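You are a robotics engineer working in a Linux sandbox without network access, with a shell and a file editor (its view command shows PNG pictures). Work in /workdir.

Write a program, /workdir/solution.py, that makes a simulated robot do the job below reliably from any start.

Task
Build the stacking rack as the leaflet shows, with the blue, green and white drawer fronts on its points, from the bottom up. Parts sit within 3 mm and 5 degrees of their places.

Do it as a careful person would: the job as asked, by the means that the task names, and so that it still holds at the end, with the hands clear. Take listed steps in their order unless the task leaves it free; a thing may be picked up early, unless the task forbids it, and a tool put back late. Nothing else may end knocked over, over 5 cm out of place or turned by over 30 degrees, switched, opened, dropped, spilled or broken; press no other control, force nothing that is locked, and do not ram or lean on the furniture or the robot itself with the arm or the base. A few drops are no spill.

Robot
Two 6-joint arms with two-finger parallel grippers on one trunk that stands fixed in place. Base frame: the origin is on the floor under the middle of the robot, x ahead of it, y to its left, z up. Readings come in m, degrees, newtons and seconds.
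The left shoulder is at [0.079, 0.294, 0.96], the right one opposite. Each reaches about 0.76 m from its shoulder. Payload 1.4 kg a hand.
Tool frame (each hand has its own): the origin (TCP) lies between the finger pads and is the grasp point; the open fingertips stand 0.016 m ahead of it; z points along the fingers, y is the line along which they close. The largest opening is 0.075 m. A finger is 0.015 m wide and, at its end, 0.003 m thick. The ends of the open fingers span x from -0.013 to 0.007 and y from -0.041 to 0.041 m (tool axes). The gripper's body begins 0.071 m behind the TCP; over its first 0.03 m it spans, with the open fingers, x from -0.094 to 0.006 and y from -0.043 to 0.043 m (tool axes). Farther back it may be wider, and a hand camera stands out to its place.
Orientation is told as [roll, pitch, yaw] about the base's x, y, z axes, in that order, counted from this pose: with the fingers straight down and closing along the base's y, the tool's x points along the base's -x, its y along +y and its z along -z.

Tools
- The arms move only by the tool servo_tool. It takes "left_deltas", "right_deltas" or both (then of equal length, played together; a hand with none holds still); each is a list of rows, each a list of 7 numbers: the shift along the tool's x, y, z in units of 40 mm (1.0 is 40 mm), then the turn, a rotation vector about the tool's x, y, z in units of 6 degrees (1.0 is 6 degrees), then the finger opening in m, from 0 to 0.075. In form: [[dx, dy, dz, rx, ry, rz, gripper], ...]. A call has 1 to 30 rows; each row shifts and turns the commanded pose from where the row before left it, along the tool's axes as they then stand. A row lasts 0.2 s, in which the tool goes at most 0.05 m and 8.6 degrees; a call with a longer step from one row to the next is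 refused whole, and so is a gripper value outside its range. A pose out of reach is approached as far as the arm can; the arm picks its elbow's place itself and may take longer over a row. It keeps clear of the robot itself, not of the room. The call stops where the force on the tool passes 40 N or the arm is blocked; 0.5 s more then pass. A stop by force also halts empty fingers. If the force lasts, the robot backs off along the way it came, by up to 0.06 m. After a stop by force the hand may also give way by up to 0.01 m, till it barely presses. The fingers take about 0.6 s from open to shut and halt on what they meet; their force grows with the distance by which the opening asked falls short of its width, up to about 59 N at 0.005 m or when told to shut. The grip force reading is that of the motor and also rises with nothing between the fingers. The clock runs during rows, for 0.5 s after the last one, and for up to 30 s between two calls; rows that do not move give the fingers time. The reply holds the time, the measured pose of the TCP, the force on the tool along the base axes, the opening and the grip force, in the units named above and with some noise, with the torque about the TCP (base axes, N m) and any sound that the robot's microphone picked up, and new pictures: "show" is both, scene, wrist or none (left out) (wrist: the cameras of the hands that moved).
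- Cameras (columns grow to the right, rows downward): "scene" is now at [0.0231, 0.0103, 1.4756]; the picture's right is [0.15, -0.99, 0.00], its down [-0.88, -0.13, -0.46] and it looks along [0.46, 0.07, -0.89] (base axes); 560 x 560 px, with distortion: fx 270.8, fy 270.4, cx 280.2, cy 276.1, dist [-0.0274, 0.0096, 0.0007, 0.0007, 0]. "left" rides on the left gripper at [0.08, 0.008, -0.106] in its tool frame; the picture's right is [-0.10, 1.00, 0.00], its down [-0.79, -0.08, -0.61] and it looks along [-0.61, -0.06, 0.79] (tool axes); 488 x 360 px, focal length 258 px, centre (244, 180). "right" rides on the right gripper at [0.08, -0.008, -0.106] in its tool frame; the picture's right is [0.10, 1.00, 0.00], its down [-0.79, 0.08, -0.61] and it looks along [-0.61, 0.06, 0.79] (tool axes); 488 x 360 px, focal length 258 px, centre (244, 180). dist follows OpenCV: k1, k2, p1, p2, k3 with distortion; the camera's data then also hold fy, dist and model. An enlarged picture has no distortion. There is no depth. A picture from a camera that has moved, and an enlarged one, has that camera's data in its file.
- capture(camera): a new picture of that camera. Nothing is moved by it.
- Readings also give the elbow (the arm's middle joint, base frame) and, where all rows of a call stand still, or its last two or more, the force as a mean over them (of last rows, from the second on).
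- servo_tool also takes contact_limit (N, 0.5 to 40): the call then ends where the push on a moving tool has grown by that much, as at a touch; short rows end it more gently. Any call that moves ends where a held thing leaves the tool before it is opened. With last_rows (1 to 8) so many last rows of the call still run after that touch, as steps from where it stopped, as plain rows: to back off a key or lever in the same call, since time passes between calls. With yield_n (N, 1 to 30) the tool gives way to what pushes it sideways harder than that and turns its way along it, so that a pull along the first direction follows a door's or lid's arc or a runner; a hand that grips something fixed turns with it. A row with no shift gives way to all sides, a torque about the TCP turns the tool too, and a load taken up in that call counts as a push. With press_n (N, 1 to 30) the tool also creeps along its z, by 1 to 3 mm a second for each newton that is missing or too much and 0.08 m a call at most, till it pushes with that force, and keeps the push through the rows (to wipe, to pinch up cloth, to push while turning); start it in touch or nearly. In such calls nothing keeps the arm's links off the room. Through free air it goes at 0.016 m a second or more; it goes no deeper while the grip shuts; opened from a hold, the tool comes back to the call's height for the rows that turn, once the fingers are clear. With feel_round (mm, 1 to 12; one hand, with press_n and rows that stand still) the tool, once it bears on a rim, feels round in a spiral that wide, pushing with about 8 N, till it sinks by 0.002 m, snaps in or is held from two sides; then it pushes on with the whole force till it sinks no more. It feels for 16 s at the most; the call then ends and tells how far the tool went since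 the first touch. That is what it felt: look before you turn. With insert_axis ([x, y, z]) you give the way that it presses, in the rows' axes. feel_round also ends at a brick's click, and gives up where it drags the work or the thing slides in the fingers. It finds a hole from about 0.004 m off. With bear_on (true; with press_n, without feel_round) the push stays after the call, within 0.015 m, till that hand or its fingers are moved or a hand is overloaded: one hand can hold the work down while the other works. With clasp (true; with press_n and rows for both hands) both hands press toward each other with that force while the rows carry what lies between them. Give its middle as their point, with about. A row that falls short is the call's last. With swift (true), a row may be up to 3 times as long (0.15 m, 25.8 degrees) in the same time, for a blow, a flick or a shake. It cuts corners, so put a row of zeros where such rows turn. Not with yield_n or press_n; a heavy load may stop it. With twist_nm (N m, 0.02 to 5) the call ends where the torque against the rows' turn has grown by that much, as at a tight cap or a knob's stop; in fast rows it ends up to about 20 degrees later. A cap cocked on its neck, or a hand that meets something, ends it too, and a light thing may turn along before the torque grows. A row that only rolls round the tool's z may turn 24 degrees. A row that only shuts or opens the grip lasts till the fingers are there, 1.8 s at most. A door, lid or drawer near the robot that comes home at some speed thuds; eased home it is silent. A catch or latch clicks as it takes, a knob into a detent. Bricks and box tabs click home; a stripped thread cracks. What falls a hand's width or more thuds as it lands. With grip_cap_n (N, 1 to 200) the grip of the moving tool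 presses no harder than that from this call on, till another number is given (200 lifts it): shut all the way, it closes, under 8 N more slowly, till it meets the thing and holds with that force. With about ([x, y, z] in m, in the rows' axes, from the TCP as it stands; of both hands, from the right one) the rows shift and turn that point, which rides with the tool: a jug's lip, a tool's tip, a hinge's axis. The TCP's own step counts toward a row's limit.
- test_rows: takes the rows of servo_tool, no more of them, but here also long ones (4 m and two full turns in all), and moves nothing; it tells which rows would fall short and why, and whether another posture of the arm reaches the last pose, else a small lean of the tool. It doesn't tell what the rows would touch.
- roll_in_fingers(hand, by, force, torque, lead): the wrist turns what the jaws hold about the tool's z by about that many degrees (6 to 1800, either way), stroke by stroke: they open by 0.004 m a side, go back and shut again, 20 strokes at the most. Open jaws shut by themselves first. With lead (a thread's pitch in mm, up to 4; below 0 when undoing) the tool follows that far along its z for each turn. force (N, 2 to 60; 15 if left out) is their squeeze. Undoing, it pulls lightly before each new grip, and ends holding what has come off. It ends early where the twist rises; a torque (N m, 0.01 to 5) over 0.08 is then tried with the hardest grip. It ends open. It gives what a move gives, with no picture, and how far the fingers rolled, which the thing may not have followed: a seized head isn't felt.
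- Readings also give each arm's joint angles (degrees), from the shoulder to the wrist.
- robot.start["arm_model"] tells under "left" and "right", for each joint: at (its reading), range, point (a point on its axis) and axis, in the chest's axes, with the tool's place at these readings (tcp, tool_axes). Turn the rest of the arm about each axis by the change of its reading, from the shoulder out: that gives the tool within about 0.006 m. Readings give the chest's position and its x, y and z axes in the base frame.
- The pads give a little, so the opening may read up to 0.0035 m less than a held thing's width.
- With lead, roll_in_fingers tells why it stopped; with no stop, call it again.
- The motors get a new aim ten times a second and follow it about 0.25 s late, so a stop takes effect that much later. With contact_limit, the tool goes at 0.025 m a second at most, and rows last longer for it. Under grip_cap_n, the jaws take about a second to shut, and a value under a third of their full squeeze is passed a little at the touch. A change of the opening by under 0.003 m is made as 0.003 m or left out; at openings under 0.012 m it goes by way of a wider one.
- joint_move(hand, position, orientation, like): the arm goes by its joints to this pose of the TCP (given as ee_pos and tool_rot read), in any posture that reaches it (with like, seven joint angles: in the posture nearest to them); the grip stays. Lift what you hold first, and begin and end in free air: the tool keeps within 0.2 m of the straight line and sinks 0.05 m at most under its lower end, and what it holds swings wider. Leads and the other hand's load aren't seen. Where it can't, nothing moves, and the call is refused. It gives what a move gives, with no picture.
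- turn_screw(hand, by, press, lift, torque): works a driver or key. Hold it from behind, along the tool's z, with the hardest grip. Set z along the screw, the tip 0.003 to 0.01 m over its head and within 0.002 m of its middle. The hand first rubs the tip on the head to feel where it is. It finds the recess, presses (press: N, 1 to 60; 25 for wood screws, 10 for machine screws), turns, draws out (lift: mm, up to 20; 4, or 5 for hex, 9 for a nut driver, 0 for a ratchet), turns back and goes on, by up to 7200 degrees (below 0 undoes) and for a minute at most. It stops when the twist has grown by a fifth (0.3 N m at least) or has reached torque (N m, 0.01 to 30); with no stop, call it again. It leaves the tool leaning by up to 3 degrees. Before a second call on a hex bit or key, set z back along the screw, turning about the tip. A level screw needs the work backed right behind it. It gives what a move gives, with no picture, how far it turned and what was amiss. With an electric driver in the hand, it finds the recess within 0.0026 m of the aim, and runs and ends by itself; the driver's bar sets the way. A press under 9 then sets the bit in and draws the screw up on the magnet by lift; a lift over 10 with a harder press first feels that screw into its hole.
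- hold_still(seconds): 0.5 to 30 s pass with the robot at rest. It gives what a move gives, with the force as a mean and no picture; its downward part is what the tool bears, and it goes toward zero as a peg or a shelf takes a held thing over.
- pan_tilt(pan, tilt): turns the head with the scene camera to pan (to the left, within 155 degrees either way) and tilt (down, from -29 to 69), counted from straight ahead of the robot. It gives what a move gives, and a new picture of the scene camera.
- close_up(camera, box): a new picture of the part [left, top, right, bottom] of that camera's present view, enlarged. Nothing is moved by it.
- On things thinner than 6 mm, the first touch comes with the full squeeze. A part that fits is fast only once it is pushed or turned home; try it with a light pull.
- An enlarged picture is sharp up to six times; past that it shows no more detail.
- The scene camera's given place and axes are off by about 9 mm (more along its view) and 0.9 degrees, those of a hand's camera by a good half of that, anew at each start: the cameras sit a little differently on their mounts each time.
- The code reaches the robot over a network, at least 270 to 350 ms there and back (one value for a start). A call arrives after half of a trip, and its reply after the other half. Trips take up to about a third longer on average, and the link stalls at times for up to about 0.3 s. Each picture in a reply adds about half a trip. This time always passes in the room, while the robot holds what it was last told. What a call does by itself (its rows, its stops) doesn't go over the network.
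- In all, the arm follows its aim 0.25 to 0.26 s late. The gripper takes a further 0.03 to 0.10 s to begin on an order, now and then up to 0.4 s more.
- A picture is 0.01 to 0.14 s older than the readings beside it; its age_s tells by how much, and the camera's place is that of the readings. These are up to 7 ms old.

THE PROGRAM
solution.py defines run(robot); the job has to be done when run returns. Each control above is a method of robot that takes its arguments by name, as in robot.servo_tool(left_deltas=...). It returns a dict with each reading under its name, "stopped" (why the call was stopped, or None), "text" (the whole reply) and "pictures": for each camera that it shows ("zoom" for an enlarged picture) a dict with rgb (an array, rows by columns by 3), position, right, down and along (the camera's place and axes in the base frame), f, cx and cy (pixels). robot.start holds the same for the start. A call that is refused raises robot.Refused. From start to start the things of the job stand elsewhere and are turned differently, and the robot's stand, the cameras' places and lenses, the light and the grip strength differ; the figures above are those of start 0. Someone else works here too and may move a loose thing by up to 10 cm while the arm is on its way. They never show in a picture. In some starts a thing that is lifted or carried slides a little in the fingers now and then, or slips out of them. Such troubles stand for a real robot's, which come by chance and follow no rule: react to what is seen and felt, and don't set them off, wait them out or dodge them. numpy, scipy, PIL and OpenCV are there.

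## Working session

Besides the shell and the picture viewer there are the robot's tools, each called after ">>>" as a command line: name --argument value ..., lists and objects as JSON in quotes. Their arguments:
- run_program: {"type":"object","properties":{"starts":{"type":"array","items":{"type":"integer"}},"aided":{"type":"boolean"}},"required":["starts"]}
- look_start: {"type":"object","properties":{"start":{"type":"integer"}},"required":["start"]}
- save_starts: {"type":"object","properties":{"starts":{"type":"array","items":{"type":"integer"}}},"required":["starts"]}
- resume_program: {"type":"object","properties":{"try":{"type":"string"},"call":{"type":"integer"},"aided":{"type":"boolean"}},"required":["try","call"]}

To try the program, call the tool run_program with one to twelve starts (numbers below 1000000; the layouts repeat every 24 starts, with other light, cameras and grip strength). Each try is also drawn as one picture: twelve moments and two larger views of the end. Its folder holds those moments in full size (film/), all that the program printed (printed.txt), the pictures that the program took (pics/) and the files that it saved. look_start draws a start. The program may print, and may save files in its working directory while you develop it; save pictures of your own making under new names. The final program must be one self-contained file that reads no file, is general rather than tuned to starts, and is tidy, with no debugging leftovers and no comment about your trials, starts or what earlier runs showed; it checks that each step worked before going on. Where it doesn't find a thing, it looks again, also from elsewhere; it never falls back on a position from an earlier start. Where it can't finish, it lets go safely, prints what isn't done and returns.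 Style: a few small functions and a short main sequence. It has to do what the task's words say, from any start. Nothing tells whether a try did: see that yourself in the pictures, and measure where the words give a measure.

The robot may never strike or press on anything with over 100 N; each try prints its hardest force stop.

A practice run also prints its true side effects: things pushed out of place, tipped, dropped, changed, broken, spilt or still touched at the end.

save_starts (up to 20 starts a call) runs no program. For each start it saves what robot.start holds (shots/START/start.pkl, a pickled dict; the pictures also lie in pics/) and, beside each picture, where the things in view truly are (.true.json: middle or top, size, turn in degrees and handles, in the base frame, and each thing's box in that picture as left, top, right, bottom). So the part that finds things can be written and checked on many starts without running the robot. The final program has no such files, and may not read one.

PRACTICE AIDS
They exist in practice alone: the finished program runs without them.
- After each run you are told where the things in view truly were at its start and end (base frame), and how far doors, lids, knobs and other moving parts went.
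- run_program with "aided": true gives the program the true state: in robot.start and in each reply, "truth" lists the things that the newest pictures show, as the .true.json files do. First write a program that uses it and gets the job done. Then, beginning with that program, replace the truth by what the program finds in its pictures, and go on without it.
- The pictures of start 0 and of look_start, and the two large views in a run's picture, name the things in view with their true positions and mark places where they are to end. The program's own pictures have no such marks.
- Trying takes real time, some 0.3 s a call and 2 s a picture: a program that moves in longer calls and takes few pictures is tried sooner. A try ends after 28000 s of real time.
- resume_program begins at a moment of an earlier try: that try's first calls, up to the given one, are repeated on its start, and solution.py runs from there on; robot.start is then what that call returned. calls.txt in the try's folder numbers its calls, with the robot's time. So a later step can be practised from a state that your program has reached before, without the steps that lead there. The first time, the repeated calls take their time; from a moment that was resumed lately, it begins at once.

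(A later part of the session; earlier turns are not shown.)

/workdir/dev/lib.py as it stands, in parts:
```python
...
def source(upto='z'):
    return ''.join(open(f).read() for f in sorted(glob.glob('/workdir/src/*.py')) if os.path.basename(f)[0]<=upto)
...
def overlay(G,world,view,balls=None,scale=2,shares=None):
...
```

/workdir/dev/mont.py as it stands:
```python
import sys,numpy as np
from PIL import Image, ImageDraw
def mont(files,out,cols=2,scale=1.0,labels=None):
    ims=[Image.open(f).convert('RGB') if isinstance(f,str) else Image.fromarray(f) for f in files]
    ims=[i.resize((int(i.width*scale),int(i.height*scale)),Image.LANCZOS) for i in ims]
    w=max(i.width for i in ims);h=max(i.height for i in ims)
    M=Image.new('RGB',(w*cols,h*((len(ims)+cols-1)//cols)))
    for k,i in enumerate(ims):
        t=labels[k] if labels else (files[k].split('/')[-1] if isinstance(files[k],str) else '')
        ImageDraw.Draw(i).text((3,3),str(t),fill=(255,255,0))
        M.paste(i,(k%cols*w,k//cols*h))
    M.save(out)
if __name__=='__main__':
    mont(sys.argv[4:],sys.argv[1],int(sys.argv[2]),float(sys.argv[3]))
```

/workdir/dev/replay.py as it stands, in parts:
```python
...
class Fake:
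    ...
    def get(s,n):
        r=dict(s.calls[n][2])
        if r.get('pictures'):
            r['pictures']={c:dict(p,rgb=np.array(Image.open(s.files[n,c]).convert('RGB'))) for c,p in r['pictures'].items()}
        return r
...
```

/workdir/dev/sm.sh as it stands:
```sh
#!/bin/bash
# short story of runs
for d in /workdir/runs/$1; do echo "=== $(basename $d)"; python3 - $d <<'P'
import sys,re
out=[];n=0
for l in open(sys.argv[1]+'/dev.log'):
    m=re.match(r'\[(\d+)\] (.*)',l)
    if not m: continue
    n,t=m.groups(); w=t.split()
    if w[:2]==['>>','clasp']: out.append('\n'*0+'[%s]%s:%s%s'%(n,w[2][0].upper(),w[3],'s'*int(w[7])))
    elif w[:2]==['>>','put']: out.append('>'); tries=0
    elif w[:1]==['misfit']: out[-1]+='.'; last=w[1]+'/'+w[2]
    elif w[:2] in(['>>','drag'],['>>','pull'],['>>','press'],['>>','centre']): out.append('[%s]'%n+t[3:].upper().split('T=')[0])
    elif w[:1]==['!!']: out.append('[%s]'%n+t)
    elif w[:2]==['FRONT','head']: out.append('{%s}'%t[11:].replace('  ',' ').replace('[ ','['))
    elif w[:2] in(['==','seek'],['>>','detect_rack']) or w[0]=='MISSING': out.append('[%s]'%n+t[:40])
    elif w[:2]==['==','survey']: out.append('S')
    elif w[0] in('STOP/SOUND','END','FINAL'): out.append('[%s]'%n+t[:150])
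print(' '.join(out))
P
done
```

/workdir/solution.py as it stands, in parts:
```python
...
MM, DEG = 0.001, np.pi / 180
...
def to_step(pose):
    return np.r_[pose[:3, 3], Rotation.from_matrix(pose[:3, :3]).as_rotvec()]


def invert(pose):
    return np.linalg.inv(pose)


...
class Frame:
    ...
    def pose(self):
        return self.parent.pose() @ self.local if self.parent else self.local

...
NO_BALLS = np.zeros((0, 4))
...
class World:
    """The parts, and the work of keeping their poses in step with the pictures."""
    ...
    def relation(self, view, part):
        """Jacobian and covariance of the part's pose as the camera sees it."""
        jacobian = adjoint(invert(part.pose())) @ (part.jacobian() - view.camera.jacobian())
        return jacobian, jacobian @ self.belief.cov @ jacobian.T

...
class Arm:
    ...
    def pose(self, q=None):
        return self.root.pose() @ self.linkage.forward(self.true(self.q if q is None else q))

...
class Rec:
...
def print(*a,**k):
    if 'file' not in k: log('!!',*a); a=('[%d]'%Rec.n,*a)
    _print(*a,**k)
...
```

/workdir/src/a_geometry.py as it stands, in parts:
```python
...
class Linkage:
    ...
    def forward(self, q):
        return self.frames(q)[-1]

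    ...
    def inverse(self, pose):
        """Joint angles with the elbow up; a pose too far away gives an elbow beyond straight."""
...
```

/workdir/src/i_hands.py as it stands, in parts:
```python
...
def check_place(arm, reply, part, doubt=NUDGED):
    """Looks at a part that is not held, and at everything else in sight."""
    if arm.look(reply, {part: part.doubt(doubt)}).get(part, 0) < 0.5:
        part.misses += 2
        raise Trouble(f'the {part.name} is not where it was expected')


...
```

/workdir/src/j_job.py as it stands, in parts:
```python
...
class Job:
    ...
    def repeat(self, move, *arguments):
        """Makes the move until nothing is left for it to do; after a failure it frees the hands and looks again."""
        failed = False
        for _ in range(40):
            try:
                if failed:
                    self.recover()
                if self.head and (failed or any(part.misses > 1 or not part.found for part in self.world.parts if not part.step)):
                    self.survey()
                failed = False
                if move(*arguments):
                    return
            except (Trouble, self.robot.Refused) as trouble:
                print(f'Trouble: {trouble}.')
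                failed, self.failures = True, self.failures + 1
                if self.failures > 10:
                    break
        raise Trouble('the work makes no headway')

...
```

```bash
cd /workdir/dev; ./sm.sh '019*' | sed 's/Trouble: //g; s/is not where it was expected/NWE/g; s/(left hand)//g; s/; the commanded pose is now the measured one//g; s/STOP\/SOUND[^[]*\[\]//g; s/\[[0-9]*\]!! a [a-z]* is out of reach. S/OOR/g' | cut -c1-1700
```

```text
=== 019_start120
[20]L:ti4 >.. [31]R:ti5 >.. [44]DRAG [-0.09 -0.03  0.  ] -45  [44]L:ba0 S [77]L:ra10 >... [89]L:ra11 >.... S [107]L:bl1 >... S {bl1 [0. 1.8] true [-0.2 1.4]} [125]L:po14 >... [136]L:po16 >..... [149]L:po15 >... [159]L:po13 >... S {bl1 [-0.2 2. ] true [-0.2 1.4]} [177]L:bl1 >... S {bl1 [-0.4 0.4] true [-0.8 0.6]} [195]L:ra7 >....... [210]L:ra9s >.... S {bl1 [-0.8 0.3] true [-0.8 0.6]} [228]L:gr2 >...... S {gr2 [1.1 2. ] true [1.1 1.5]} [250]L:gr2 >..... S {gr2 [1.3 -0.1] true [0.6 -0.7]} [270]L:po12 >.... [285]!! the base NWE. >... S [301]L:po12 >.... [313]L:po18 > [322]!! the base NWE. >.. S [337]L:po18 >... [349]R:po19 >.... [361]R:po17 >......... S {gr2 [2.3 -0.1] true [2. -0.5]} [387]L:gr2 >... S {gr2 [0.2 -0.8] true [-0. -1.4]} [405]L:ra6s >.... [421]L:ti5 [428]PULL RA8 [0.03 0.  ] [-0.06 -0.08 -0.  ]  >... >.. [439]L:ra8 >.... S {gr2 [0.1 -1. ] true [-0. -1.4]} [458]L:wh3 >..... S {wh3 [0.6 -0.7] } [478]L:ti5 > [486]!! the base NWE. >............................... [560]STOP/SOUND stopped in row 2 : the force on the tool passed its limit at 40 N (the readings are from after the stop); the commanded pose is  [561]!! the left arm was stopped: stopped in row 2 : the force on the tool passed its limit at 40 N (the readings are from after the stop). >... S [576]L:ti5 >.... [587]!! the tie does not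 sit right. S OOR OOR OOR OOR OOR OOR OOR [637]!! a tie is out of reach. [637]!! Giving up: the work makes no headway. [637]!! Not fitted: tie, tie. [637]END calls 637 cpu 80
=== 019_start121
[20]L:ti4 >.. [30]DRAG [-0.09 -0.03 -0.  ] 31  [30]L:ba0 S [62]L:ra8 >.... [75]L:ra11 >... S [93]L:bl1 >... S {bl1 [0. -0.2] true [-0.9 0.5]} [110]L:po12 > [117] [118]!! the left arm was stopped: stopped in row 4 : the held thing left the tool. S [128]L:po13 >.... [142]R:po16 >... [155]L:po14 >... [169]R:po15 >.... S {bl1 [-2.3 -0.2] true [0. 0.]} [188]L:bl1 >..... S {bl1 [-0.6 0.1] true [-1.3 -0.4]} OOR OOR OOR OOR OOR OOR OOR OOR OOR OOR [267]!! a post is out of reach. [267]!! Giving up: the work makes no headway. [267]!! Not fitted: rail, rail, green front, post, post, post, post, rail, rail, white front, tie, tie. [267]END calls 267 cpu 46
=== 019_start122
[20]L:bl1 >.. [31]L:ti4 >.. [41]DRAG [-0.03  0.07 -0.  ] -35  [41]L:ba0 S [73]L:ra6 >.... [86]L:ra10 >.... S [105]L:bl1 >... S {bl1 [0.4 0.3] true [0.6 -0.8]} [122]L:po12 >.... [135]L:po19 >.... [148]L:po13 >... [160]L:po15 >..... S {bl1 [0.5 0.4] true [0.6 -0.8]} [180]L:ra11 >..... [194]L:ra8s >.... S {bl1 [0.1 0.1] true [0.6 -0.8]} [213]L:gr2 >...... S {gr2 [0.6 -0.1] true [0.5 -0.9]} [237]L:po17 >..... [252]L:po18 >.... [267]R:po16 >........ [287]L:po14 >.... S {gr2 [0.3 -0. ] true [0.5 -0.8]} [308]L:ra9s [318]!! the fingers missed the rail. S OOR OOR OOR OOR OOR OOR OOR OOR OOR [381]!! a rail is out of reach. [381]!! Giving up: the work makes no headway. [381]!! Not fitted: rail, rail, white front, tie, tie. [381]END calls 381 cpu 71
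=== 019_start123
[20]L:ti4 >.. [30]DRAG [-0.04  0.04 -0.  ] -27  [30]L:ba0 S [62]L:ra8 >... [73]L:ra11 >... S [90]L:bl1 >... S {bl1 [0.1 0.2] true [0. -0.]} [107]L:po15 >... [118]L:po13 >.... [129]L:po19 >... [139]L:po14 >.... S {bl1 [-0.4 1.8] true [0. -0.]} [158]L:bl1 >... S {bl1 [0.2 2. ] true [0. 2.2]} [175]L:ra9 >... [186]L:ra7 >.... S {bl1 [0.1 1.6] true [0. 2.2]} [206]L:gr2 >.............. [238]!! the green front does not go home. >.. S [253]L:gr2 >.... S {gr2 [-0.4 -0.6] true [-0.9 -0.4]} [273]L:po17 >... [284]L:po16 >.... [297]L:po12 >... [309]R:po18 >..... S {gr2 [0.3 0.2] true [-0.9 -0.4]} [330]L:ra10 >.... [343]L:ra6s >... S {gr2 [-0.6 -0.3] true [-0.9 -0.4]} [361]L:wh3 >..... S {wh3 [-0.3 -0.6] true [180.9 200.2]} [381]L:ti4 >.... [393]L:ti5 >.... [406]PRESS TI5 .. S. [420]PRESS TI5  [421]!! the tie NWE. S [429]L:wh3 > [436]!! the base NWE. >.. S [451]L:wh3 >....... [467]!! the base NWE. >... S [483]L:wh3 >.... OOR OOR OOR OOR OOR OOR OOR OOR OOR OOR [558]!! a tie is out of reach. [558]!! Giving up: the work makes no headway. [558]!! Not fitted: tie. [558]END calls 558 cpu 68
=== 019_start124
[20]L:ti4 >.. [30]DRAG [-0.06 -0.03  0.  ] 25  [30]L:ba0 S [62]L:ra10 >... [74]L:ra11 >... S [92]L:bl1 >.... S {bl1 [1.2 -0. ] true [1.3 0.4]} [112]L:po13 >... [124]L:po15 >.... [137]L:po12 >.... [149]L:po16 >... S {bl1 [1. -0.2] true [1.4 0.5]} [166]L:ra8 >..... [179]L:ra6 >... S {bl1 [0.7 -0.1] true [1.4 0.5]} [197]L:gr2 >.... S {gr2 [1.2 1.1] true [1.8 1.4]} [216]L:po18 >.... [229]L:po14 >... [241]L:po17 >.... [254]L:po19 >.... S {gr2 [0.9 1.2] true [1.8 1.4]} [272]L:ra7s >.... [285]R:ra9s [288]!! the rail NWE. S [297]R:ra9s > [305] [306]!! the right arm was stopped: stopped in row 6 (right hand): the held thing left the tool. S [316]L:ra9 >.... S {gr2 [1.1 0.9] true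 [1.8 1.4]} [336]L:wh3 >..... S {wh3 [0.6 1.5] true [0.9 1.8]} [356]L:ti4 >..... [370]!! the tie does not sit right. S OOR OOR OOR OOR OOR OOR OOR OOR OOR [432]!! a tie is out of reach. [432]!! Giving up: the work makes no headway. [432]!! Not fitted: tie, tie. [432]END calls 432 cpu 54
=== 019_start125
[20]L:ti4 >.. [30]DRAG [-0.03  0.07 -0.  ] -35  [30]L:ba0 S [62]L:ra10 >............... [91]L:ra11 >... S [108]L:bl1 >... S {bl1 [-0.9 0.8] true [-1.2 1.6]} [127]L:po13 >.... [141]L:po15 >.... [155]L:po17 >.... [167]L:po19 >..... S {bl1 [-1.4 1.3] true [-1.2 1.6]} [189]L:bl1 >.... S {bl1 [-0.7 -0.6] true [-0.8 -0.6]} [210]L:ra6 >...... [226]L:ra8 >.... S {bl1 [-0.7 -0.8] true [-0.8 -0.6]} [245]L:gr2 >...... S {gr2 [-0.8 4.9] true [-0.8 4.3]} [266]L:gr2 >.... S {gr2 [0.2 -0.1] true [0. -0.1]} [285]L:po14 >..... [300]L:po12 >.... [313]L:po16 > [321]!! the base NWE. >... S [337]L:po16 >..... [351]L:po18 >.... S {gr2 [0.1 0.1] true [0. -0.]} [374]L:ti4 [381]PULL RA7 [-0.03 -0.  ] [-0.1   0.01 -0.  ]  >...... [390]!! the rail NWE. >... S [405]L:ra7s >..... [419]L:ti4 [425]PULL RA9 [-0.03 -0.  ] [-0.15  0.05 -0.  ]  >... [431]!! the rail NWE. >... S [446]L:ra9s [449]!! the rail NWE. S [458]L:ra9s >... S {gr2 [0. -0.1] true [-0. -0.]} [477]L:wh3 >.... S {wh3 [0.3 -1.2] } [496]L:ti4 >..... [510]L:ti5 >.... S {wh3 [0.6 -2.5] } [528]L:wh3 >.... S {wh3 [0.3 0.2] } [546]!! The rack is built. [546]END calls 546 cpu 74
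=== 019_start126
[20]L:ti4 >.. [30]DRAG [-0.02 -0.05 -0.  ] 27  [30]L:ba0 S [63]L:ra10 >............... [95]L:ra11 >.... S [114]L:bl1 >... S {bl1 [0.3 0.6] true [-0.4 1.3]} [131]L:po13 > [139]!! the base NWE. >.. S [154]L:po13 >...... [170]R:po16 >................ [201]L:po14 >.... [215]L:po15 >.... S {bl1 [0.4 0.9] true [0. 0.]} [234]R:ra8 >.... [248]L:ra6 >... S {bl1 [0.1 0.7] true [0. 0.]} [267]L:gr2 >..... S {gr2 [-0.8 -1.2] true [-1.8 -1.2]} [287]L:po12 >.... [304]R:po17 >.... [315]R:po18 >.. [328]L:po18 >.... [342]R:po19 >.... S {gr2 [-0.8 -1.6] true [-1.8 -1.2]} [363]R:ra9 >.... [379]L:ra7s >.... S {gr2 [-0.7 -1.7] true [-1.8 -1.2]} [401]L:wh3 >.... S {wh3 [0.3 -1. ] } [420]L:ti4 >........ [436]L:ti5 >........ S {wh3 [-1.3 -4.2] } [458]L:wh3 >... S {wh3 [-0.4 0.8] } [476]!! The rack is built. [476]END calls 476 cpu 57
=== 019_start127
[20]L:ti4 >... [31]DRAG [-0.03  0.07  0.  ] -35  [31]L:ba0 S [64]L:ra6 >..... [78]L:ra8 >.... S [96]L:bl1 >.... S {bl1 [-0.5 1.6] true [-1.2 1.6]} [116]L:po13 >.... [129]L:po14 >... [141]L:po12 >.... [152]L:po17 >... S {bl1 [-0.9 2.9] true [-0.6 0.8]} [170]L:bl1 >.... S {bl1 [-0.1 -2.2] true [0.8 0.6]} [188]L:bl1 >.... S {bl1 [-0.4 -1.9] true [0.2 1.4]} [206]L:ra11 >.... [219]L:ra9 >.... S {bl1 [-0.  1.5] true [0.2 1.4]} [239]L:gr2 >.... S {gr2 [1.5 1.4] true [1.5 1.2]} [258]L:gr2 >... S {gr2 [0. 0.6] true [-0.1 0.1]} [276]L:po18 >.... [289]L:po19 >.... [302]L:po16 > [311]!! the base NWE. >.. S [326]L:po16 >.... [340]L:po15 >.... S {gr2 [-0.1 0.8] true [-0.1 0.1]} [360]L:ra10s >.... [376]L:ti4 [384]PULL RA7 [0.03 0.  ] [-0.1   0.03 -0.  ]  >........ >.. [404]L:ra7 [405]!! the way leads out of the left arm's reach. S [414]L:ra7s >.......................................... [478]!! the rail does not go home. >....... S [498]L:ra7 >..........................................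 [559]!! the rail does not go home. >... S [575]L:ra7 >.......................................... [638]!! the rail does not go home. >.......................................... [694]!! the rail does not go home. >....... S [714]L:ra7 >.......................................... [777]!! the rail does not go home. >.......................................... [833]!! the rail does not go home. >.... S [851]L:ra7 >.......................................... [912]!! the rail does not go home. >....... S [932]L:ra7 >.......................................... [993]!! the rail does not go home. [995]!! there is no room to put the rail down. [997]!! there is no room to put the rail down. [997]!! Giving up: the work mak
=== 019_start128
[20]L:ra7 >............ [51]!! the rail does not go home. >.. S [65]DRAG [-0.2   0.11 -0.  ] -55  [65]L:ba0 S [123]L:ra9 [126]!! the rail NWE. S [135]L:ra7 >........ [153]L:ra9 >... S [171]L:bl1 >.... S {bl1 [-0.7 1.2] true [-1.2 1.9]} [189]L:po15 >..... [203]L:po14 >.... [217]L:po13 [218]!! the post NWE. S [227]L:po13 >... [241]L:po16 >... S {bl1 [0. 0.8] true [-1.2 1.9]} [259]L:ra10 >... [272]L:ra8 [275]STOP/SOUND stopped in row 9 : the force on the tool passed its limit at 40 N (the readings are from after the stop); the commanded pose is  [276]!! the left arm was stopped: stopped in row 9 : the force on the tool passed its limit at 40 N (the readings are from after the stop). S [285]L:ra8 >.... S {bl1 [-0.5 1.4] true [-1.2 2. ]} [307]L:gr2 >... S {gr2 [-0.3 -0.8] true [-0.6 -0.7]} [324]L:po17 > [332]!! the base NWE. >.. S [346]L:po17 > [352]!! the base NWE. > [355] [356]!! the left arm was stopped: stopped in row 25 : the held thing left the tool. S [365]L:po18 > [373]!! the base NWE. >.. S [388]L:po18 >.... [402]R:po19 >.... [416]L:po12 > [424]!!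 the base NWE. >.. S [439]L:po12 >.... [451]L:po17 > [458] [459]!! the left arm was stopped: stopped in row 5 : the held thing left the tool. S [468]MISSING po17 [468]== seek done 13 [474]!! Not fitted: post, rail, rail, white front, tie, tie. [474]!! CRASH tion_base_impl.py", line 4866, in _quantile [474]END calls 474 cpu 58
=== 019_start129
[20]DRAG [-0.02  0.04 -0.  ] 15  [20]L:ba0 S [44]L:ra10 >.... [57]L:ra11 >... S [74]L:bl1 >... S {bl1 [-0.9 1.2] true [-0.5 1.3]} [91]L:po13 >.... [106]R:po18 >..... [120]L:po16 >.... [135]R:po17 >.... S {bl1 [0.4 1.3] true [-0.5 1.4]} [155]L:ra8 >........ [173]R:ra6 >...... S {bl1 [-0.4 1.8] true [-0.5 1.4]} [195]L:gr2 >..... S {gr2 [-0.4 -1.1] true [-0.5 -0.8]} [215]L:po12 > [223]!! the base NWE. >.. S [237]L:po12 > [244]!! the base NWE. >.. S [258]L:po12 > [264]!! the base NWE. >.. S [279]L:po12 > [286]!! the base NWE. >.. S [300]L:po12 >.... [313]R:po19 >.... [327]L:po14 > [335]!! the base NWE. >... S [350]L:po14 >...... [364]R:po15 >.... S {gr2 [-0.2 -1.1] true [-0.4 -0.8]} [386]R:ra9s >..... [401]R:ti5 [407]PULL RA7 [-0.03 -0.  ] [-0.14 -0.08 -0.  ]  >.. [412]!! the rail NWE. >.. S [427]R:ti5 [434]PULL RA7 [-0.03 -0.  ] [-0.09 -0.05 -0.  ]  >.. [439]!! the rail NWE. >.. S [453]R:ra7 >.... S {gr2 [-0.5 -1.4] true [-0.5 -0.8]} [474]L:wh3 >..... S {wh3 [-1.2 -0.7] } [494]L:ti5 > [503]!! the base NWE. >.. S [517]L:ti5 >.............. [544]!! the base NWE. >... S [559]L:ti5 >.... [572]L:ti4 >..... [585]PRESS TI4 .. S {wh3 [-1.4 0.7] } [600]!! The rack is built. [600]END calls 600 cpu 75
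=== 019_start130
[20]L:ti4 [22]!! the tie NWE. S [31]L:ti4 >.. [42]DRAG [-0.05 -0.01 -0.  ] 19  [42]L:ba0 S [74]L:ra10 >........ [93]L:ra8 >... S [111]L:bl1 >.... S {bl1 [-0.5 -0.4] true [-0. 0.]} [130]L:po14 >... [144]R:po12 >.... [158]L:po15 >.... [173]R:po18 >..... S {bl1 [-0.4 0.4] true [-0. 0.]} [194]R:ra7 >... [207]L:ra9 >.... S {bl1 [-0.5 0.2] true [-0. 0.]} [227]L:gr2 >.... S {gr2 [0.3 -1. ] true [0.5 -1.2]} [248]R:po16 > [256]!! the base NWE. >.. S [271]L:po16 >..... [287]R:po19 >................ [320]!! the post does not go home. >.. S [335]L:po19 >.... [347]L:po17 > [356]!! the base NWE. >.. S [370]L:po17 >... [381]R:po13 >.... S. {gr2 [0. -1.] true [0.5 -1.2]} S {gr2 [0. -1.] true [0.5 -1.2]} [406]R:ti5 [414]PULL RA11 [-0.03 -0.  ] [-0.08 -0.05 -0.  ]  >... >.... [429]R:ra11 > [437]!! the base NWE. >.. S [451]R:ra11 >....... [468]R:ti5 [475]PULL RA6 [0.03 0.  ] [-0.16 -0.04 -0.  ]  >.. >.. [485]R:ra6 >.... S {gr2 [-0.1 -1.2] true [0.5 -1.2]} [507]L:wh3 >.... S {wh3 [-0.7 -0.1] } [526]L:ti4 >......... [547]L:ti5 >.... S {wh3 [-1.8 -1.6] } [567]L:wh3 >... S {wh3 [0.1 -0.4] } [584]!! The rack is built. [584]END calls 584 cpu 92
=== 019_start131
[20]L:ra10 >..... [35]L:ra9 >....... S [59]L:bl1 > [66] [67]!! the left arm was stopped: stopped in row 6 : the held thing left the tool. S [76]L:bl1 >.... S {bl1 [-1.3 -1.5] true [-1. -1.7]} [94]L:bl1 >.... S {bl1 [-0. -0.1] true [0. -0.]} [113]L:po19 >... [126]L:po16 >... [137]L:po15 >...... [151]L:po14 [157] [158]!! the left arm was stopped: stopped in row 9 : the held thing left the tool. S [168]R:po13 >.... S {bl1 [-0.1 0.1] true [-0. 0.]} [188]L:ra11 >........ [206]R:ra7 >... S {bl1 [-0.2 0.2] true [-0. 0.]} [227]L:gr2 >..... S {gr2 [0.2 -1.2] true [0.4 -1.3]} [246]L:po17 >.... [261]R:po12 >..... [275]L:po18 > [286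]!! the base NWE. >... S [301]L:po18 >..... [314]R:po14 >.... S {gr2 [3.3 -0.3] true [0.4 -1.3]} [335]L:gr2 >..... S {gr2 [-0.6 0.5] true [0. 0.1]} [354]R:ra6 > [362] [363]!! the right arm was stopped: stopped in row 5 (right hand): the held thing left the tool. S [373]MISSING ra6 [373]R:ra8 >... S [394]MISSING ra6 [394]== seek done 15 [400]!! Not fitted: rail, white front, tie, tie. [400]!! CRASH tion_base_impl.py", line 4866, in _quantile [400]END calls 400 cpu 48
```

```bash
cd /workdir/dev; cat replay.py lib.py; ls ../runs/019_start120 ../runs/019_start120/pics | head -30
```

```text
"""replay.py RUN [experiment files] ; env SHOW=call numbers, QUIET"""
from lib import *
import numpy as np
class End(BaseException): pass
class Fake:
    class Refused(Exception): pass
    def __init__(s,d):
        s.d=d;f=open(d+'/calls.pkl','rb');s.calls=[]
        try:
            while 1: s.calls.append(pickle.load(f))
        except (EOFError,pickle.UnpicklingError): pass
        s.files={};it={c:iter(sorted(glob.glob(f'{d}/pics/*_{c}.png'),key=lambda f:int(os.path.basename(f).split('_')[0]))) for c in ('left','right','scene','zoom')}
        for n,c in enumerate(s.calls):
            for cam in c[2].get('pictures') or {}: s.files[n,cam]=next(it[cam],None)
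        s.n=0;s.start=s.get(0);s.strict=True
    def get(s,n):
        r=dict(s.calls[n][2])
        if r.get('pictures'):
            r['pictures']={c:dict(p,rgb=np.array(Image.open(s.files[n,c]).convert('RGB'))) for c,p in r['pictures'].items()}
        return r
    def __getattr__(s,name):
        def f(**k):
            s.n+=1
            if s.n>=len(s.calls) or s.n>int(os.environ.get('UPTO',1e9)): raise End
            if s.calls[s.n][0]!=name or set(k)!=set(s.calls[s.n][1]) or k.get('show')!=s.calls[s.n][1].get('show'): print('DIVERGED at',s.n,name,s.calls[s.n][0]); raise End
            return s.get(s.n)
        return f
def replay(run,src=None,on_view=None,quiet=False):
    d=glob.glob(f'/workdir/runs/{run}')[0]; G={'REPLAY':True,'ON_VIEW':on_view and (lambda *a:on_view(G,*a))}
    exec(compile(src or open(d+'/solution.py').read(),'solution.py','exec'),G)
    if quiet: G['log']=lambda *a:None
    try: G["run"](Fake(d))
    except Exception as e: print("TROUBLE",repr(e))
    except End: pass
    return G
if __name__=='__main__':
    show=[int(x) for x in os.environ.get('SHOW','').split()];ims=[];lab=[]
    if show: os.environ.setdefault('UPTO',str(max(show)))
    def on_view(G,world,view,balls,out):
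        if G['Rec'].n in show: ims.append(overlay(G,world,view,balls,float(os.environ.get('SC',1.6)) if view.size[0]<600 else 1,out));lab.append(G['Rec'].n)
    src=source()+''.join(open('/workdir/dev/'+f).read() for f in sys.argv[2:]) if len(sys.argv)>2 else None
    replay(sys.argv[1],src,on_view,bool(os.environ.get('QUIET',show)))
    if ims: mont(ims,'/workdir/v/a.png',min(len(ims),int(os.environ.get('COLS',2))),1,lab)
import sys,json,pickle,glob,time,os
sys.path.insert(0,'/workdir/dev')
def source(upto='z'):
    return ''.join(open(f).read() for f in sorted(glob.glob('/workdir/src/*.py')) if os.path.basename(f)[0]<=upto)
from PIL import Image
def load(png):
    d=json.load(open(png[:-4]+'.json')); import numpy as np
    d={k:(np.array(v) if isinstance(v,list) else v) for k,v in d.items()}
    d['rgb']=np.array(Image.open(png).convert('RGB')); return d
from mont import mont
def overlay(G,world,view,balls=None,scale=2,shares=None):
    import cv2,numpy as np
    im=cv2.resize(view.rgb,None,fx=scale,fy=scale,interpolation=cv2.INTER_CUBIC); S=world.solids()
    for part in world.known():
        P,T=view.outline(part.shape if hasattr(part,'step') else part,part.pose(),S,G['NO_BALLS'] if balls is None else balls)
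        if not len(P): continue
        uv,n,_=view.linearise(part.pose(),P,T); m=view.nearest_edges(uv,n,2)
        for u,e in zip(uv,m): cv2.circle(im,tuple(int(x) for x in ((u+.5)*scale-.5)*16),14,(0,255,0) if abs(e)<1 else (255,0,0),-1,cv2.LINE_AA,4)
        if shares and part in shares: cv2.putText(im,'%.2f'%shares[part],tuple(int(x) for x in uv.mean(0)*scale),0,0.45,(0,255,255),1,cv2.LINE_AA)
    return im
../runs/019_start120:
calls.pkl
calls.txt
dev.log
film
film.png
pics
printed.txt
snap
solution.py

../runs/019_start120/pics:
000_left.json
000_left.png
000_right.json
000_right.png
000_scene.json
000_scene.png
001_scene.json
001_scene.png
005_zoom.json
005_zoom.png
006_zoom.json
006_zoom.png
007_zoom.json
007_zoom.png
008_zoom.json
008_zoom.png
009_zoom.json
009_zoom.png
```

```bash
cd /workdir/runs; for d in 019*; do grep -B1 -H "the base is not" $d/dev.log | grep see | sed 's/.dev.log-/ /; s/inhand.*//' | cut -c10-200; done; cd ../dev; SC=1.3 COLS=3 SHOW="222 223 335 503 543 544" python3 replay.py 019_start129
```

```text
120 [285]   see cam1.8mm/0.41 ra8:0.49 po14:0.00 gr2:0.09 *po12:0.91 
120 [322]   see cam1.0mm/0.35 wh3:0.96 *po18:0.90 
120 [486]   see cam4.3mm/1.43 wh3:0.66 po12:0.55 po14:0.52 ra6:0.35 ba0:0.29 ra7:0.24 ra10:0.22 gr2:0.98 *ti5:0.93 
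123 [436]   see cam0.2mm/0.10 ra6:0.65 ra10:0.54 ti5:0.27 *wh3:0.96 
123 [467]   see cam0.6mm/0.22 ti5:0.92 ra10:0.27 ra6:0.34 gr2:0.30 po12:0.60 *wh3:0.89 
125 [321]   see cam0.3mm/0.08 ra7:0.91 *po16:0.93 
126 [139]   see cam2.0mm/0.50 ra7:0.35 ra6:0.29 ba0:0.00 *po13:0.84 
127 [311]   see cam0.9mm/0.13 ti4:0.93 ra7:0.87 po15:0.88 *po16:0.88 
128 [332]   see cam0.0mm/0.00 *po17:0.92 
128 [352]   see cam0.0mm/0.00 *po17:0.91 
128 [373]   see cam0.0mm/0.00 *po18:0.90 
128 [424]   see cam0.0mm/0.00 *po12:0.89 
129 [223]   see cam1.4mm/0.32 ra7:0.97 *po12:0.89 
129 [244]   see cam1.6mm/0.40 ra7:0.18 ra9:0.16 po13:0.00 *po12:0.87 
129 [264]   see cam3.4mm/0.90 ra7:0.17 ra9:0.21 po13:0.00 *po12:0.89 
129 [286]   see cam1.6mm/0.37 ra7:0.14 ra9:0.01 *po12:0.86 
129 [335]   see cam1.3mm/0.35 ra7:0.94 *po14:0.84 
129 [503]   see cam2.4mm/0.77 wh3:0.80 po12:0.36 gr2:0.31 po19:0.56 ra9:0.36 *ti5:0.92 
129 [544]   see cam3.9mm/1.21 wh3:0.62 po12:0.35 po13:0.60 ra9:0.38 gr2:0.31 ra10:0.19 ba0:0.33 *ti5:0.95 
130 [256]   see cam3.3mm/0.81 ra11:0.93 gr2:0.11 po14:0.34 *po16:0.91 
130 [356]   see cam1.0mm/0.28 ra11:0.88 *po17:0.88 
130 [437]   see cam1.2mm/0.26 gr2:0.30 po17:0.09 po16:0.30 po19:0.46 *ra11:0.89 
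131 [286]   see cam0.0mm/0.00 *po18:0.87 
[223] Trouble: the base is not where it was expected.
[244] Trouble: the base is not where it was expected.
[264] Trouble: the base is not where it was expected.
[286] Trouble: the base is not where it was expected.
[335] Trouble: the base is not where it was expected.
[412] Trouble: the rail is not where it was expected.
[439] Trouble: the rail is not where it was expected.
[503] Trouble: the base is not where it was expected.
[544] Trouble: the base is not where it was expected.
```

View /workdir/v/a.png

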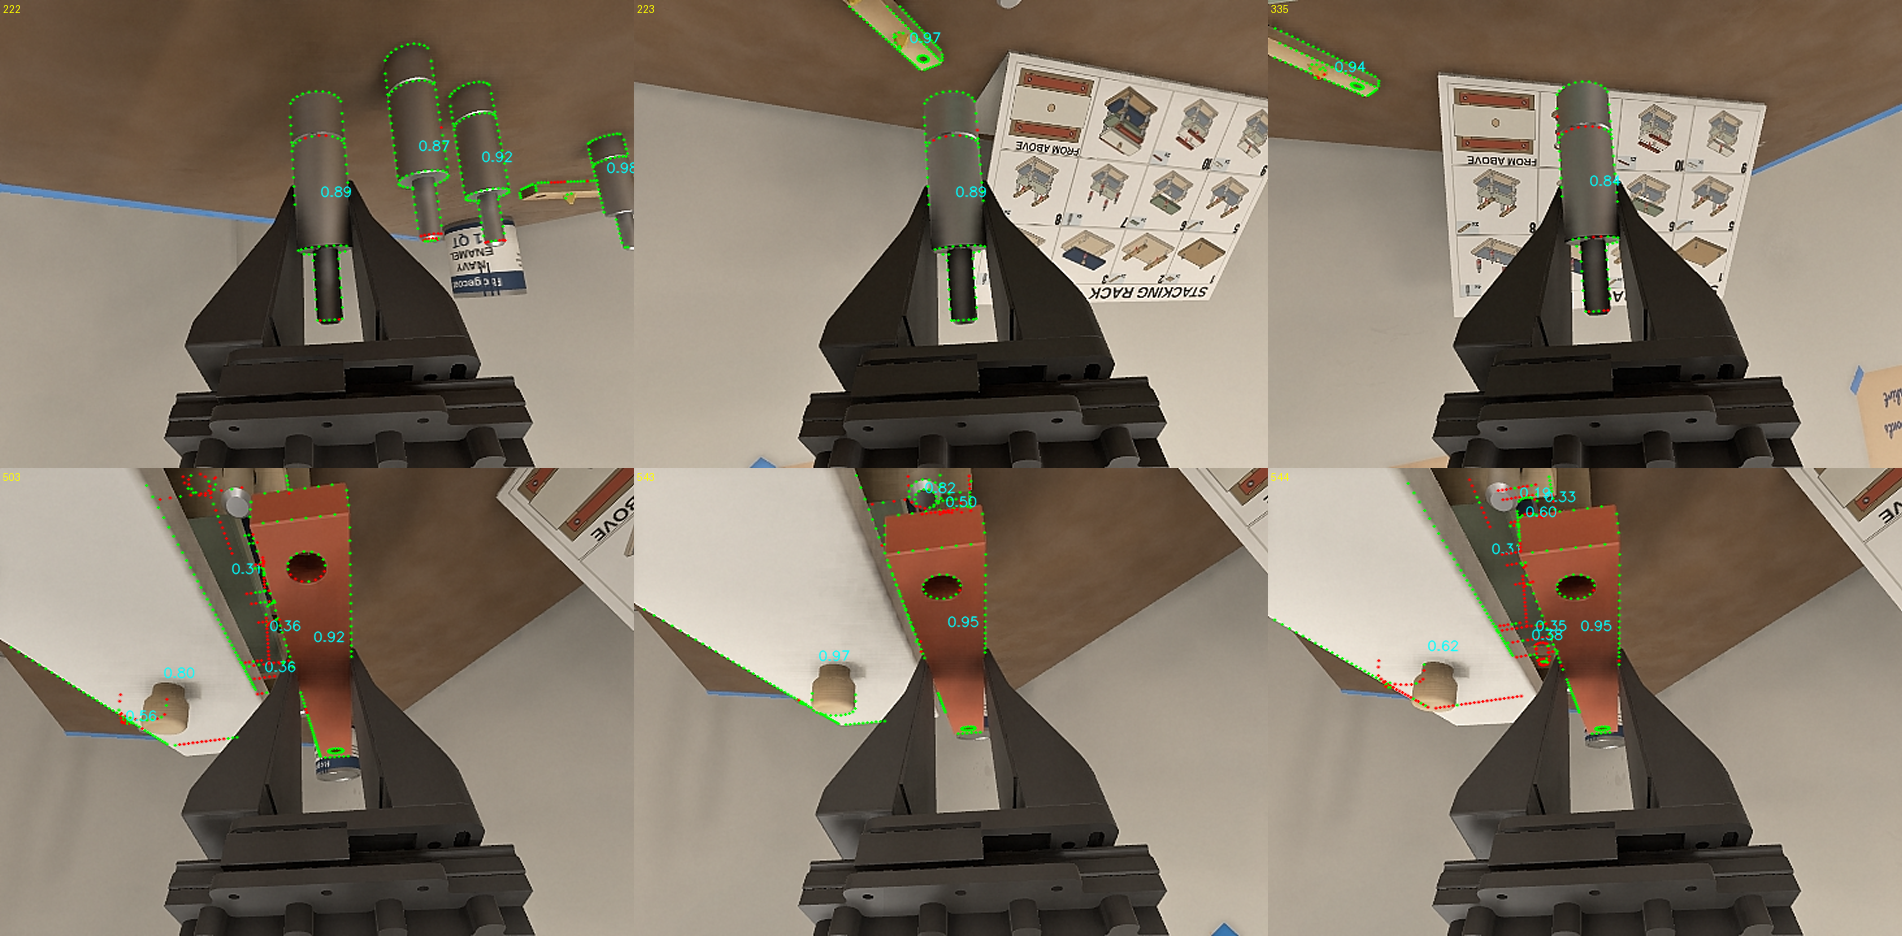

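```bash
cd /workdir/dev; cat > pre.py <<'E'
"""pre.py RUN calls... : overlay before and after the update"""
from replay import *
run=sys.argv[1]; show=list(map(int,sys.argv[2:])); os.environ['UPTO']=str(max(show)); ims=[];lab=[]
d=glob.glob(f'/workdir/runs/{run}')[0]
src=open(d+'/solution.py').read()+'''
_o2=World.observe
def _o3(self,view,balls=NO_BALLS,doubts=(),limit=.5):
    PRE(self,view,balls); o=_o2(self,view,balls,doubts,limit); POST(self,view,balls,o); return o
World.observe=_o3
_reg=World.register
def _r(self,view,o):
    b=view.camera.pose(); _reg(self,view,o)
    if Rec.n in SHOW: print('register moved',(to_step(invert(b)@view.camera.pose())/[MM,MM,MM,DEG,DEG,DEG]).round(2))
World.register=_r
'''
G={'REPLAY':True}; exec(compile(src,'s','exec'),G); G['log']=lambda *a:None; G['SHOW']=show; sc=float(os.environ.get('SC',1.3))
def pre(w,v,b):
    if G['Rec'].n in show:
        ims.append(overlay(G,w,v,b,sc));lab.append(f"{G['Rec'].n} pre"); c=w.relation(v,w.base)[1]; print(G['Rec'].n,'sig',(np.sqrt(np.diag(c))/[.001,.001,.001,.01745,.01745,.01745]).round(2))
def post(w,v,b,o):
    if G['Rec'].n in show: ims.append(overlay(G,w,v,b,sc,o));lab.append(G['Rec'].n)
G['PRE']=pre;G['POST']=post; G['_print']=lambda *a,**k:None
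try: G['run'](Fake(d))
except End: pass
mont(ims,'/workdir/v/a.png',int(os.environ.get('COLS',4)),1,lab)
E
SC=1 python3 pre.py 019_start129 503 544 244 264 | grep -v Troub
```

```text
244 sig [2.42 2.07 1.42 0.29 0.34 0.33]
264 sig [2.39 2.05 1.42 0.29 0.34 0.33]
503 sig [2.25 2.75 1.46 0.35 0.28 0.36]
544 sig [2.31 2.85 1.39 0.35 0.26 0.59]
```

View /workdir/v/a.png

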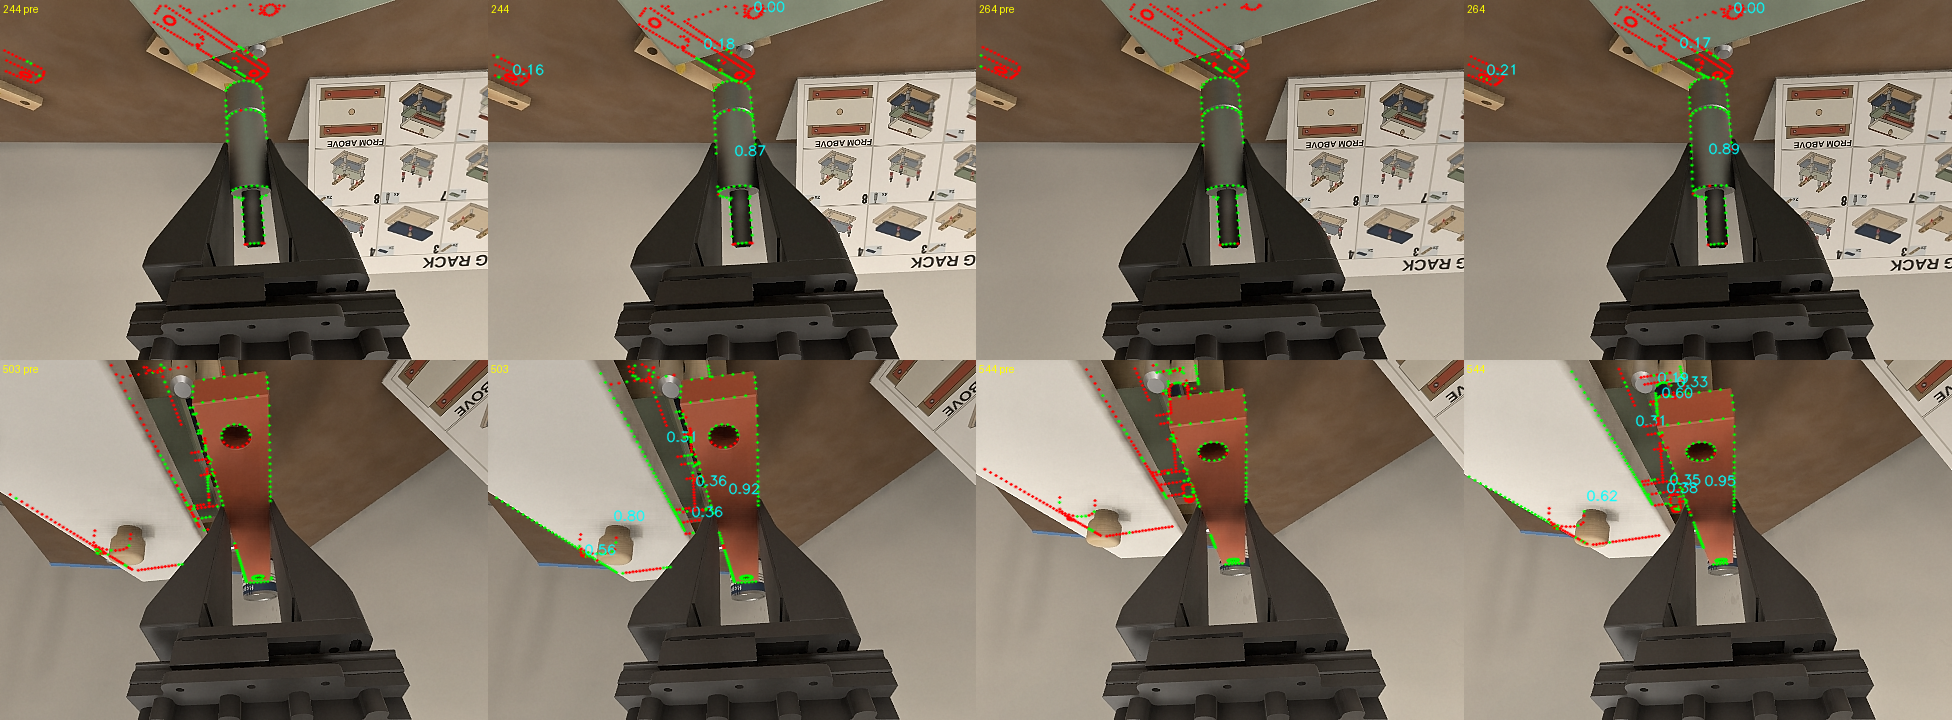

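```bash
cd /workdir/dev; cat > calls.py <<'E'
from replay import *
F=Fake(glob.glob('/workdir/runs/'+sys.argv[1])[0])
for n in map(int,sys.argv[2:]):
    name,k,r=F.calls[n]; s='left' if 'left_deltas' in k or k.get('hand')=='left' else 'right'
    rows=np.array(k.get(s+'_deltas',[[0]*7]))
    print(n,name,s,len(rows),'t',r.get('time'),r.get(s+'_joint angles'),r.get(s+'_ee_pos'),r.get(s+'_tool_rot'),'F',r.get(s+'_force'),'w',r.get(s+'_grip_width'),[p.get('age_s') for p in (r.get('pictures') or {}).values()],r.get('stopped') or '')
    if os.environ.get('TEXT'): print(r['text'][:900])
    if os.environ.get('ROWS'): print(rows.round(2))
E
python3 calls.py 019_start129 222 223 243 244 264 286 307 308 309 503 540 541 542 543 544; TEXT=1 ROWS=1 python3 calls.py 019_start129 544
```

```text
222 servo_tool left 9 t 646.4 [64.3, 65.9, 0.0, 44.0, 26.5, 101.8, 16.6] [0.3598, -0.273, 0.8387] [-4.4, -44.7, -41.2] F [-0.7, 1.2, -0.3] w 0.0209 [0.092] 
223 servo_tool left 18 t 651.1 [27.3, 59.4, 0.0, 28.7, 55.0, 121.4, 46.1] [0.6253, 0.0757, 0.9581] [-11.9, -45.8, 34.6] F [1.9, -1.5, -1.4] w 0.0209 [0.106] 
243 servo_tool left 9 t 698.3 [-24.8, 31.9, 0.0, 102.3, 15.8, 111.6, 36.1] [0.4666, 0.5288, 0.832] [-2.6, -36.2, 67.5] F [1.1, 0.8, -1.0] w 0.0209 [0.083] 
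244 servo_tool left 21 t 703.7 [24.5, 60.0, 0.0, 26.2, 56.8, 108.4, 31.2] [0.6213, 0.078, 0.9551] [-7.3, -40.2, 15.6] F [-6.5, 3.5, -2.0] w 0.0209 [0.083] 
264 servo_tool left 18 t 753.2 [24.4, 60.2, 0.0, 27.0, 54.7, 108.3, 30.9] [0.627, 0.0767, 0.9519] [-8.1, -41.0, 15.9] F [-8.7, 3.7, -3.1] w 0.0206 [0.104] 
286 servo_tool left 14 t 810.8 [25.1, 58.6, 0.0, 25.9, 55.7, 108.7, 31.0] [0.6231, 0.0711, 0.9731] [-9.3, -42.5, 16.3] F [-8.8, 3.6, -2.4] w 0.0206 [0.093] 
307 servo_tool left 9 t 862.8 [24.6, 55.8, 0.0, 39.7, 52.0, 108.6, 31.7] [0.6045, 0.0849, 0.923] [-3.8, -36.8, 13.8] F [3.2, -1.3, 0.3] w 0.0209 [0.088] 
308 servo_tool left 9 t 865.7 [24.6, 55.0, 0.0, 40.4, 52.7, 108.7, 31.3] [0.6006, 0.0874, 0.9254] [-3.0, -36.3, 13.1] F [2.8, -1.8, 0.1] w 0.0209 [0.078] 
309 servo_tool left 10 t 868.8 [24.6, 53.4, 0.0, 48.2, 46.3, 108.5, 31.3] [0.5996, 0.0877, 0.9045] [-3.3, -36.4, 13.2] F [2.2, -1.5, 0.7] w 0.0209 [0.101] 
503 servo_tool left 20 t 1417.6 [6.8, 51.6, 0.0, 27.6, 78.1, 68.0, -53.8] [0.5786, 0.2089, 0.9961] [7.2, -30.4, -66.9] F [-4.4, 0.4, -3.2] w 0.0229 [0.098] 
540 servo_tool left 9 t 1511.9 [5.3, 37.7, 0.0, 57.9, 62.5, 61.1, -53.2] [0.5482, 0.205, 0.9752] [2.1, -35.6, -64.9] F [2.5, -0.7, 0.9] w 0.0226 [0.077] 
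541 servo_tool left 9 t 1514.8 [5.1, 37.7, 0.0, 58.5, 62.0, 61.1, -53.4] [0.5488, 0.2065, 0.9728] [2.2, -35.6, -64.9] F [1.6, -0.6, 2.0] w 0.0226 [0.076] 
542 servo_tool left 6 t 1517.2 [5.1, 36.7, 0.0, 62.4, 57.8, 60.8, -53.3] [0.5512, 0.2059, 0.9643] [3.3, -36.4, -65.5] F [2.0, 0.0, 2.4] w 0.0226 [0.086] 
543 servo_tool left 6 t 1519.5 [5.0, 37.0, 0.0, 57.5, 61.8, 60.7, -53.3] [0.5522, 0.2059, 0.9842] [3.9, -36.8, -65.9] F [-0.4, 0.5, 0.9] w 0.0226 [0.083] 
544 servo_tool left 5 t 1521.7 [3.9, 51.9, 0.0, 23.7, 78.4, 60.8, -54.9] [0.5868, 0.2148, 1.0185] [7.8, -37.7, -68.3] F [-9.3, -0.1, -3.2] w 0.0226 [0.099] 
544 servo_tool left 5 t 1521.7 [3.9, 51.9, 0.0, 23.7, 78.4, 60.8, -54.9] [0.5868, 0.2148, 1.0185] [7.8, -37.7, -68.3] F [-9.3, -0.1, -3.2] w 0.0226 [0.099] 
time: 1521.7
left_ee_pos: [0.5868, 0.2148, 1.0185]
left_tool_rot: [7.8, -37.7, -68.3]
left_force: [-9.3, -0.1, -3.2]
left_mean force: [-6.55, -0.48, -2.88]
left_wrist_torque: [-0.02, -0.34, 0.0]
left_grip_width: 0.0226
left_gripper_force: 53.0
left_joint angles: [3.9, 51.9, 0.0, 23.7, 78.4, 60.8, -54.9]
left_elbow: [0.2869, 0.285, 1.123]
right_ee_pos: [0.06, -0.5934, 1.0864]
right_tool_rot: [0.3, -20.1, -90.2]
right_force: [0.3, -0.3, 0.8]
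right_mean force: [-0.07, 0.25, 0.08]
right_wrist_torque: [0.01, -0.02, 0.0]
right_grip_width: 0.0412
right_gripper_force: 0.0
right_joint angles: [-90.2, 0.4, 0.0, 79.3, 80.2, 89.7, 0.0]
right_elbow: [0.06, -0.322, 1.2239]
left joints allow a turn about the tool's z of: [60.0, 0.0]
chest position: [0.0001, 0.0001, 0.9601]
chest axes: [[1.0, 0.0, 0.0], [0.0, 1.0, 0.0], [0.0, 0.0, 1.0]]
head pan, tilt: [11.9, 57.1]
[[-0.08  0.02 -0.09 -0.06 -0.07  0.05  0.  ]
 [-0.18  0.4  -0.18  0.07  0.13 -0.05  0.  ]
 [-0.03  0.22 -0.17  0.08  0.12 -0.05  0.  ]
 [ 0.    0.    0.    0.    0.    0.    0.  ]
 [ 0.    0.    0.    0.    0.    0.    0.  ]]
```

```bash
cd /workdir/dev; cat > an15.py <<'E'
from replay import *
G={}; exec(source('a'),G); np.set_printoptions(precision=1,suppress=True,linewidth=200)
from scipy.spatial.transform import Rotation
F=Fake(glob.glob('/workdir/runs/'+sys.argv[1])[0]); L=G['Linkage'](F.start['arm_model']['left'],np.array(F.start['chest position'])); print(np.degrees(L.bend),L.upper,L.fore)
for n in map(int,sys.argv[2:]):
    r=F.calls[n][2]; T=G['shift'](*r['left_ee_pos']); T[:3,:3]=Rotation.from_euler('xyz',r['left_tool_rot'],degrees=True).as_matrix(); T=T@G['turn'](1,np.pi)
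    q=L.inverse(T); p=r['pictures']['left']
    print(n,np.degrees(q),r['left_joint angles'],G['to_step'](np.linalg.inv(T)@L.forward(q))*[1e3,1e3,1e3,57,57,57],'cam',(np.linalg.inv(T)@np.r_[p['position'],1])[:3]*1000,T[:3,:3].T@p['along']*57)
E
python3 an15.py 019_start129 222 223 243 244 264 286 307 503 543 544
```

```text
13.770034083903798 0.2640120262412301 0.25226765547727276
222 [-64.3  65.9  43.9  26.6 -11.8 -16.6] [64.3, 65.9, 0.0, 44.0, 26.5, 101.8, 16.6] [-0.  0.  0.  0. -0. -0.] cam [  79.6    8.4 -107.2] [-34.7  -3.3  45.1]
223 [-27.3  59.3  29.   54.8 -31.4 -46.1] [27.3, 59.4, 0.0, 28.7, 55.0, 121.4, 46.1] [ 0.  0. -0. -0. -0.  0.] cam [  78.8    8.5 -106.3] [-34.7  -3.3  45.1]
243 [ 24.8  31.9 102.3  15.8 -21.5 -36. ] [-24.8, 31.9, 0.0, 102.3, 15.8, 111.6, 36.1] [-0. -0.  0. -0.  0. -0.] cam [  78.9    7.9 -106.3] [-34.8  -3.3  45.1]
244 [-24.5  60.   26.2  56.8 -18.4 -31.2] [24.5, 60.0, 0.0, 26.2, 56.8, 108.4, 31.2] [ 0.  0.  0. -0.  0.  0.] cam [  79.     8.4 -106.4] [-34.7  -3.4  45.1]
264 [-24.4  60.1  27.2  54.6 -18.2 -30.9] [24.4, 60.2, 0.0, 27.0, 54.7, 108.3, 30.9] [ 0.  0. -0.  0. -0. -0.] cam [  78.9    8.3 -106.2] [-34.7  -3.3  45.1]
286 [-25.1  58.2  26.8  55.2 -18.7 -31. ] [25.1, 58.6, 0.0, 25.9, 55.7, 108.7, 31.0] [ 0. -0.  0.  0. -0. -0.] cam [  78.9    8.4 -106.3] [-34.6  -3.3  45.2]
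307 [-24.6  55.7  40.   51.8 -18.6 -31.7] [24.6, 55.8, 0.0, 39.7, 52.0, 108.6, 31.7] [-0.  0.  0. -0.  0. -0.] cam [  79.     8.5 -106.4] [-34.6  -3.3  45.1]
503 [-6.8 51.5 27.8 78.  21.9 53.7] [6.8, 51.6, 0.0, 27.6, 78.1, 68.0, -53.8] [-0. -0.  0. -0.  0.  0.] cam [  80.2    8.2 -106.8] [-34.7  -3.4  45.1]
543 [-5.1 36.9 57.7 61.7 29.3 53.3] [5.0, 37.0, 0.0, 57.5, 61.8, 60.7, -53.3] [ 0.  0.  0.  0.  0. -0.] cam [  79.7    8.1 -107.1] [-34.6  -3.4  45.2]
544 [-3.9 51.7 24.  78.2 29.2 54.9] [3.9, 51.9, 0.0, 23.7, 78.4, 60.8, -54.9] [ 0. -0. -0.  0.  0. -0.] cam [  79.6    8.2 -106.9] [-34.6  -3.4  45.1]
```

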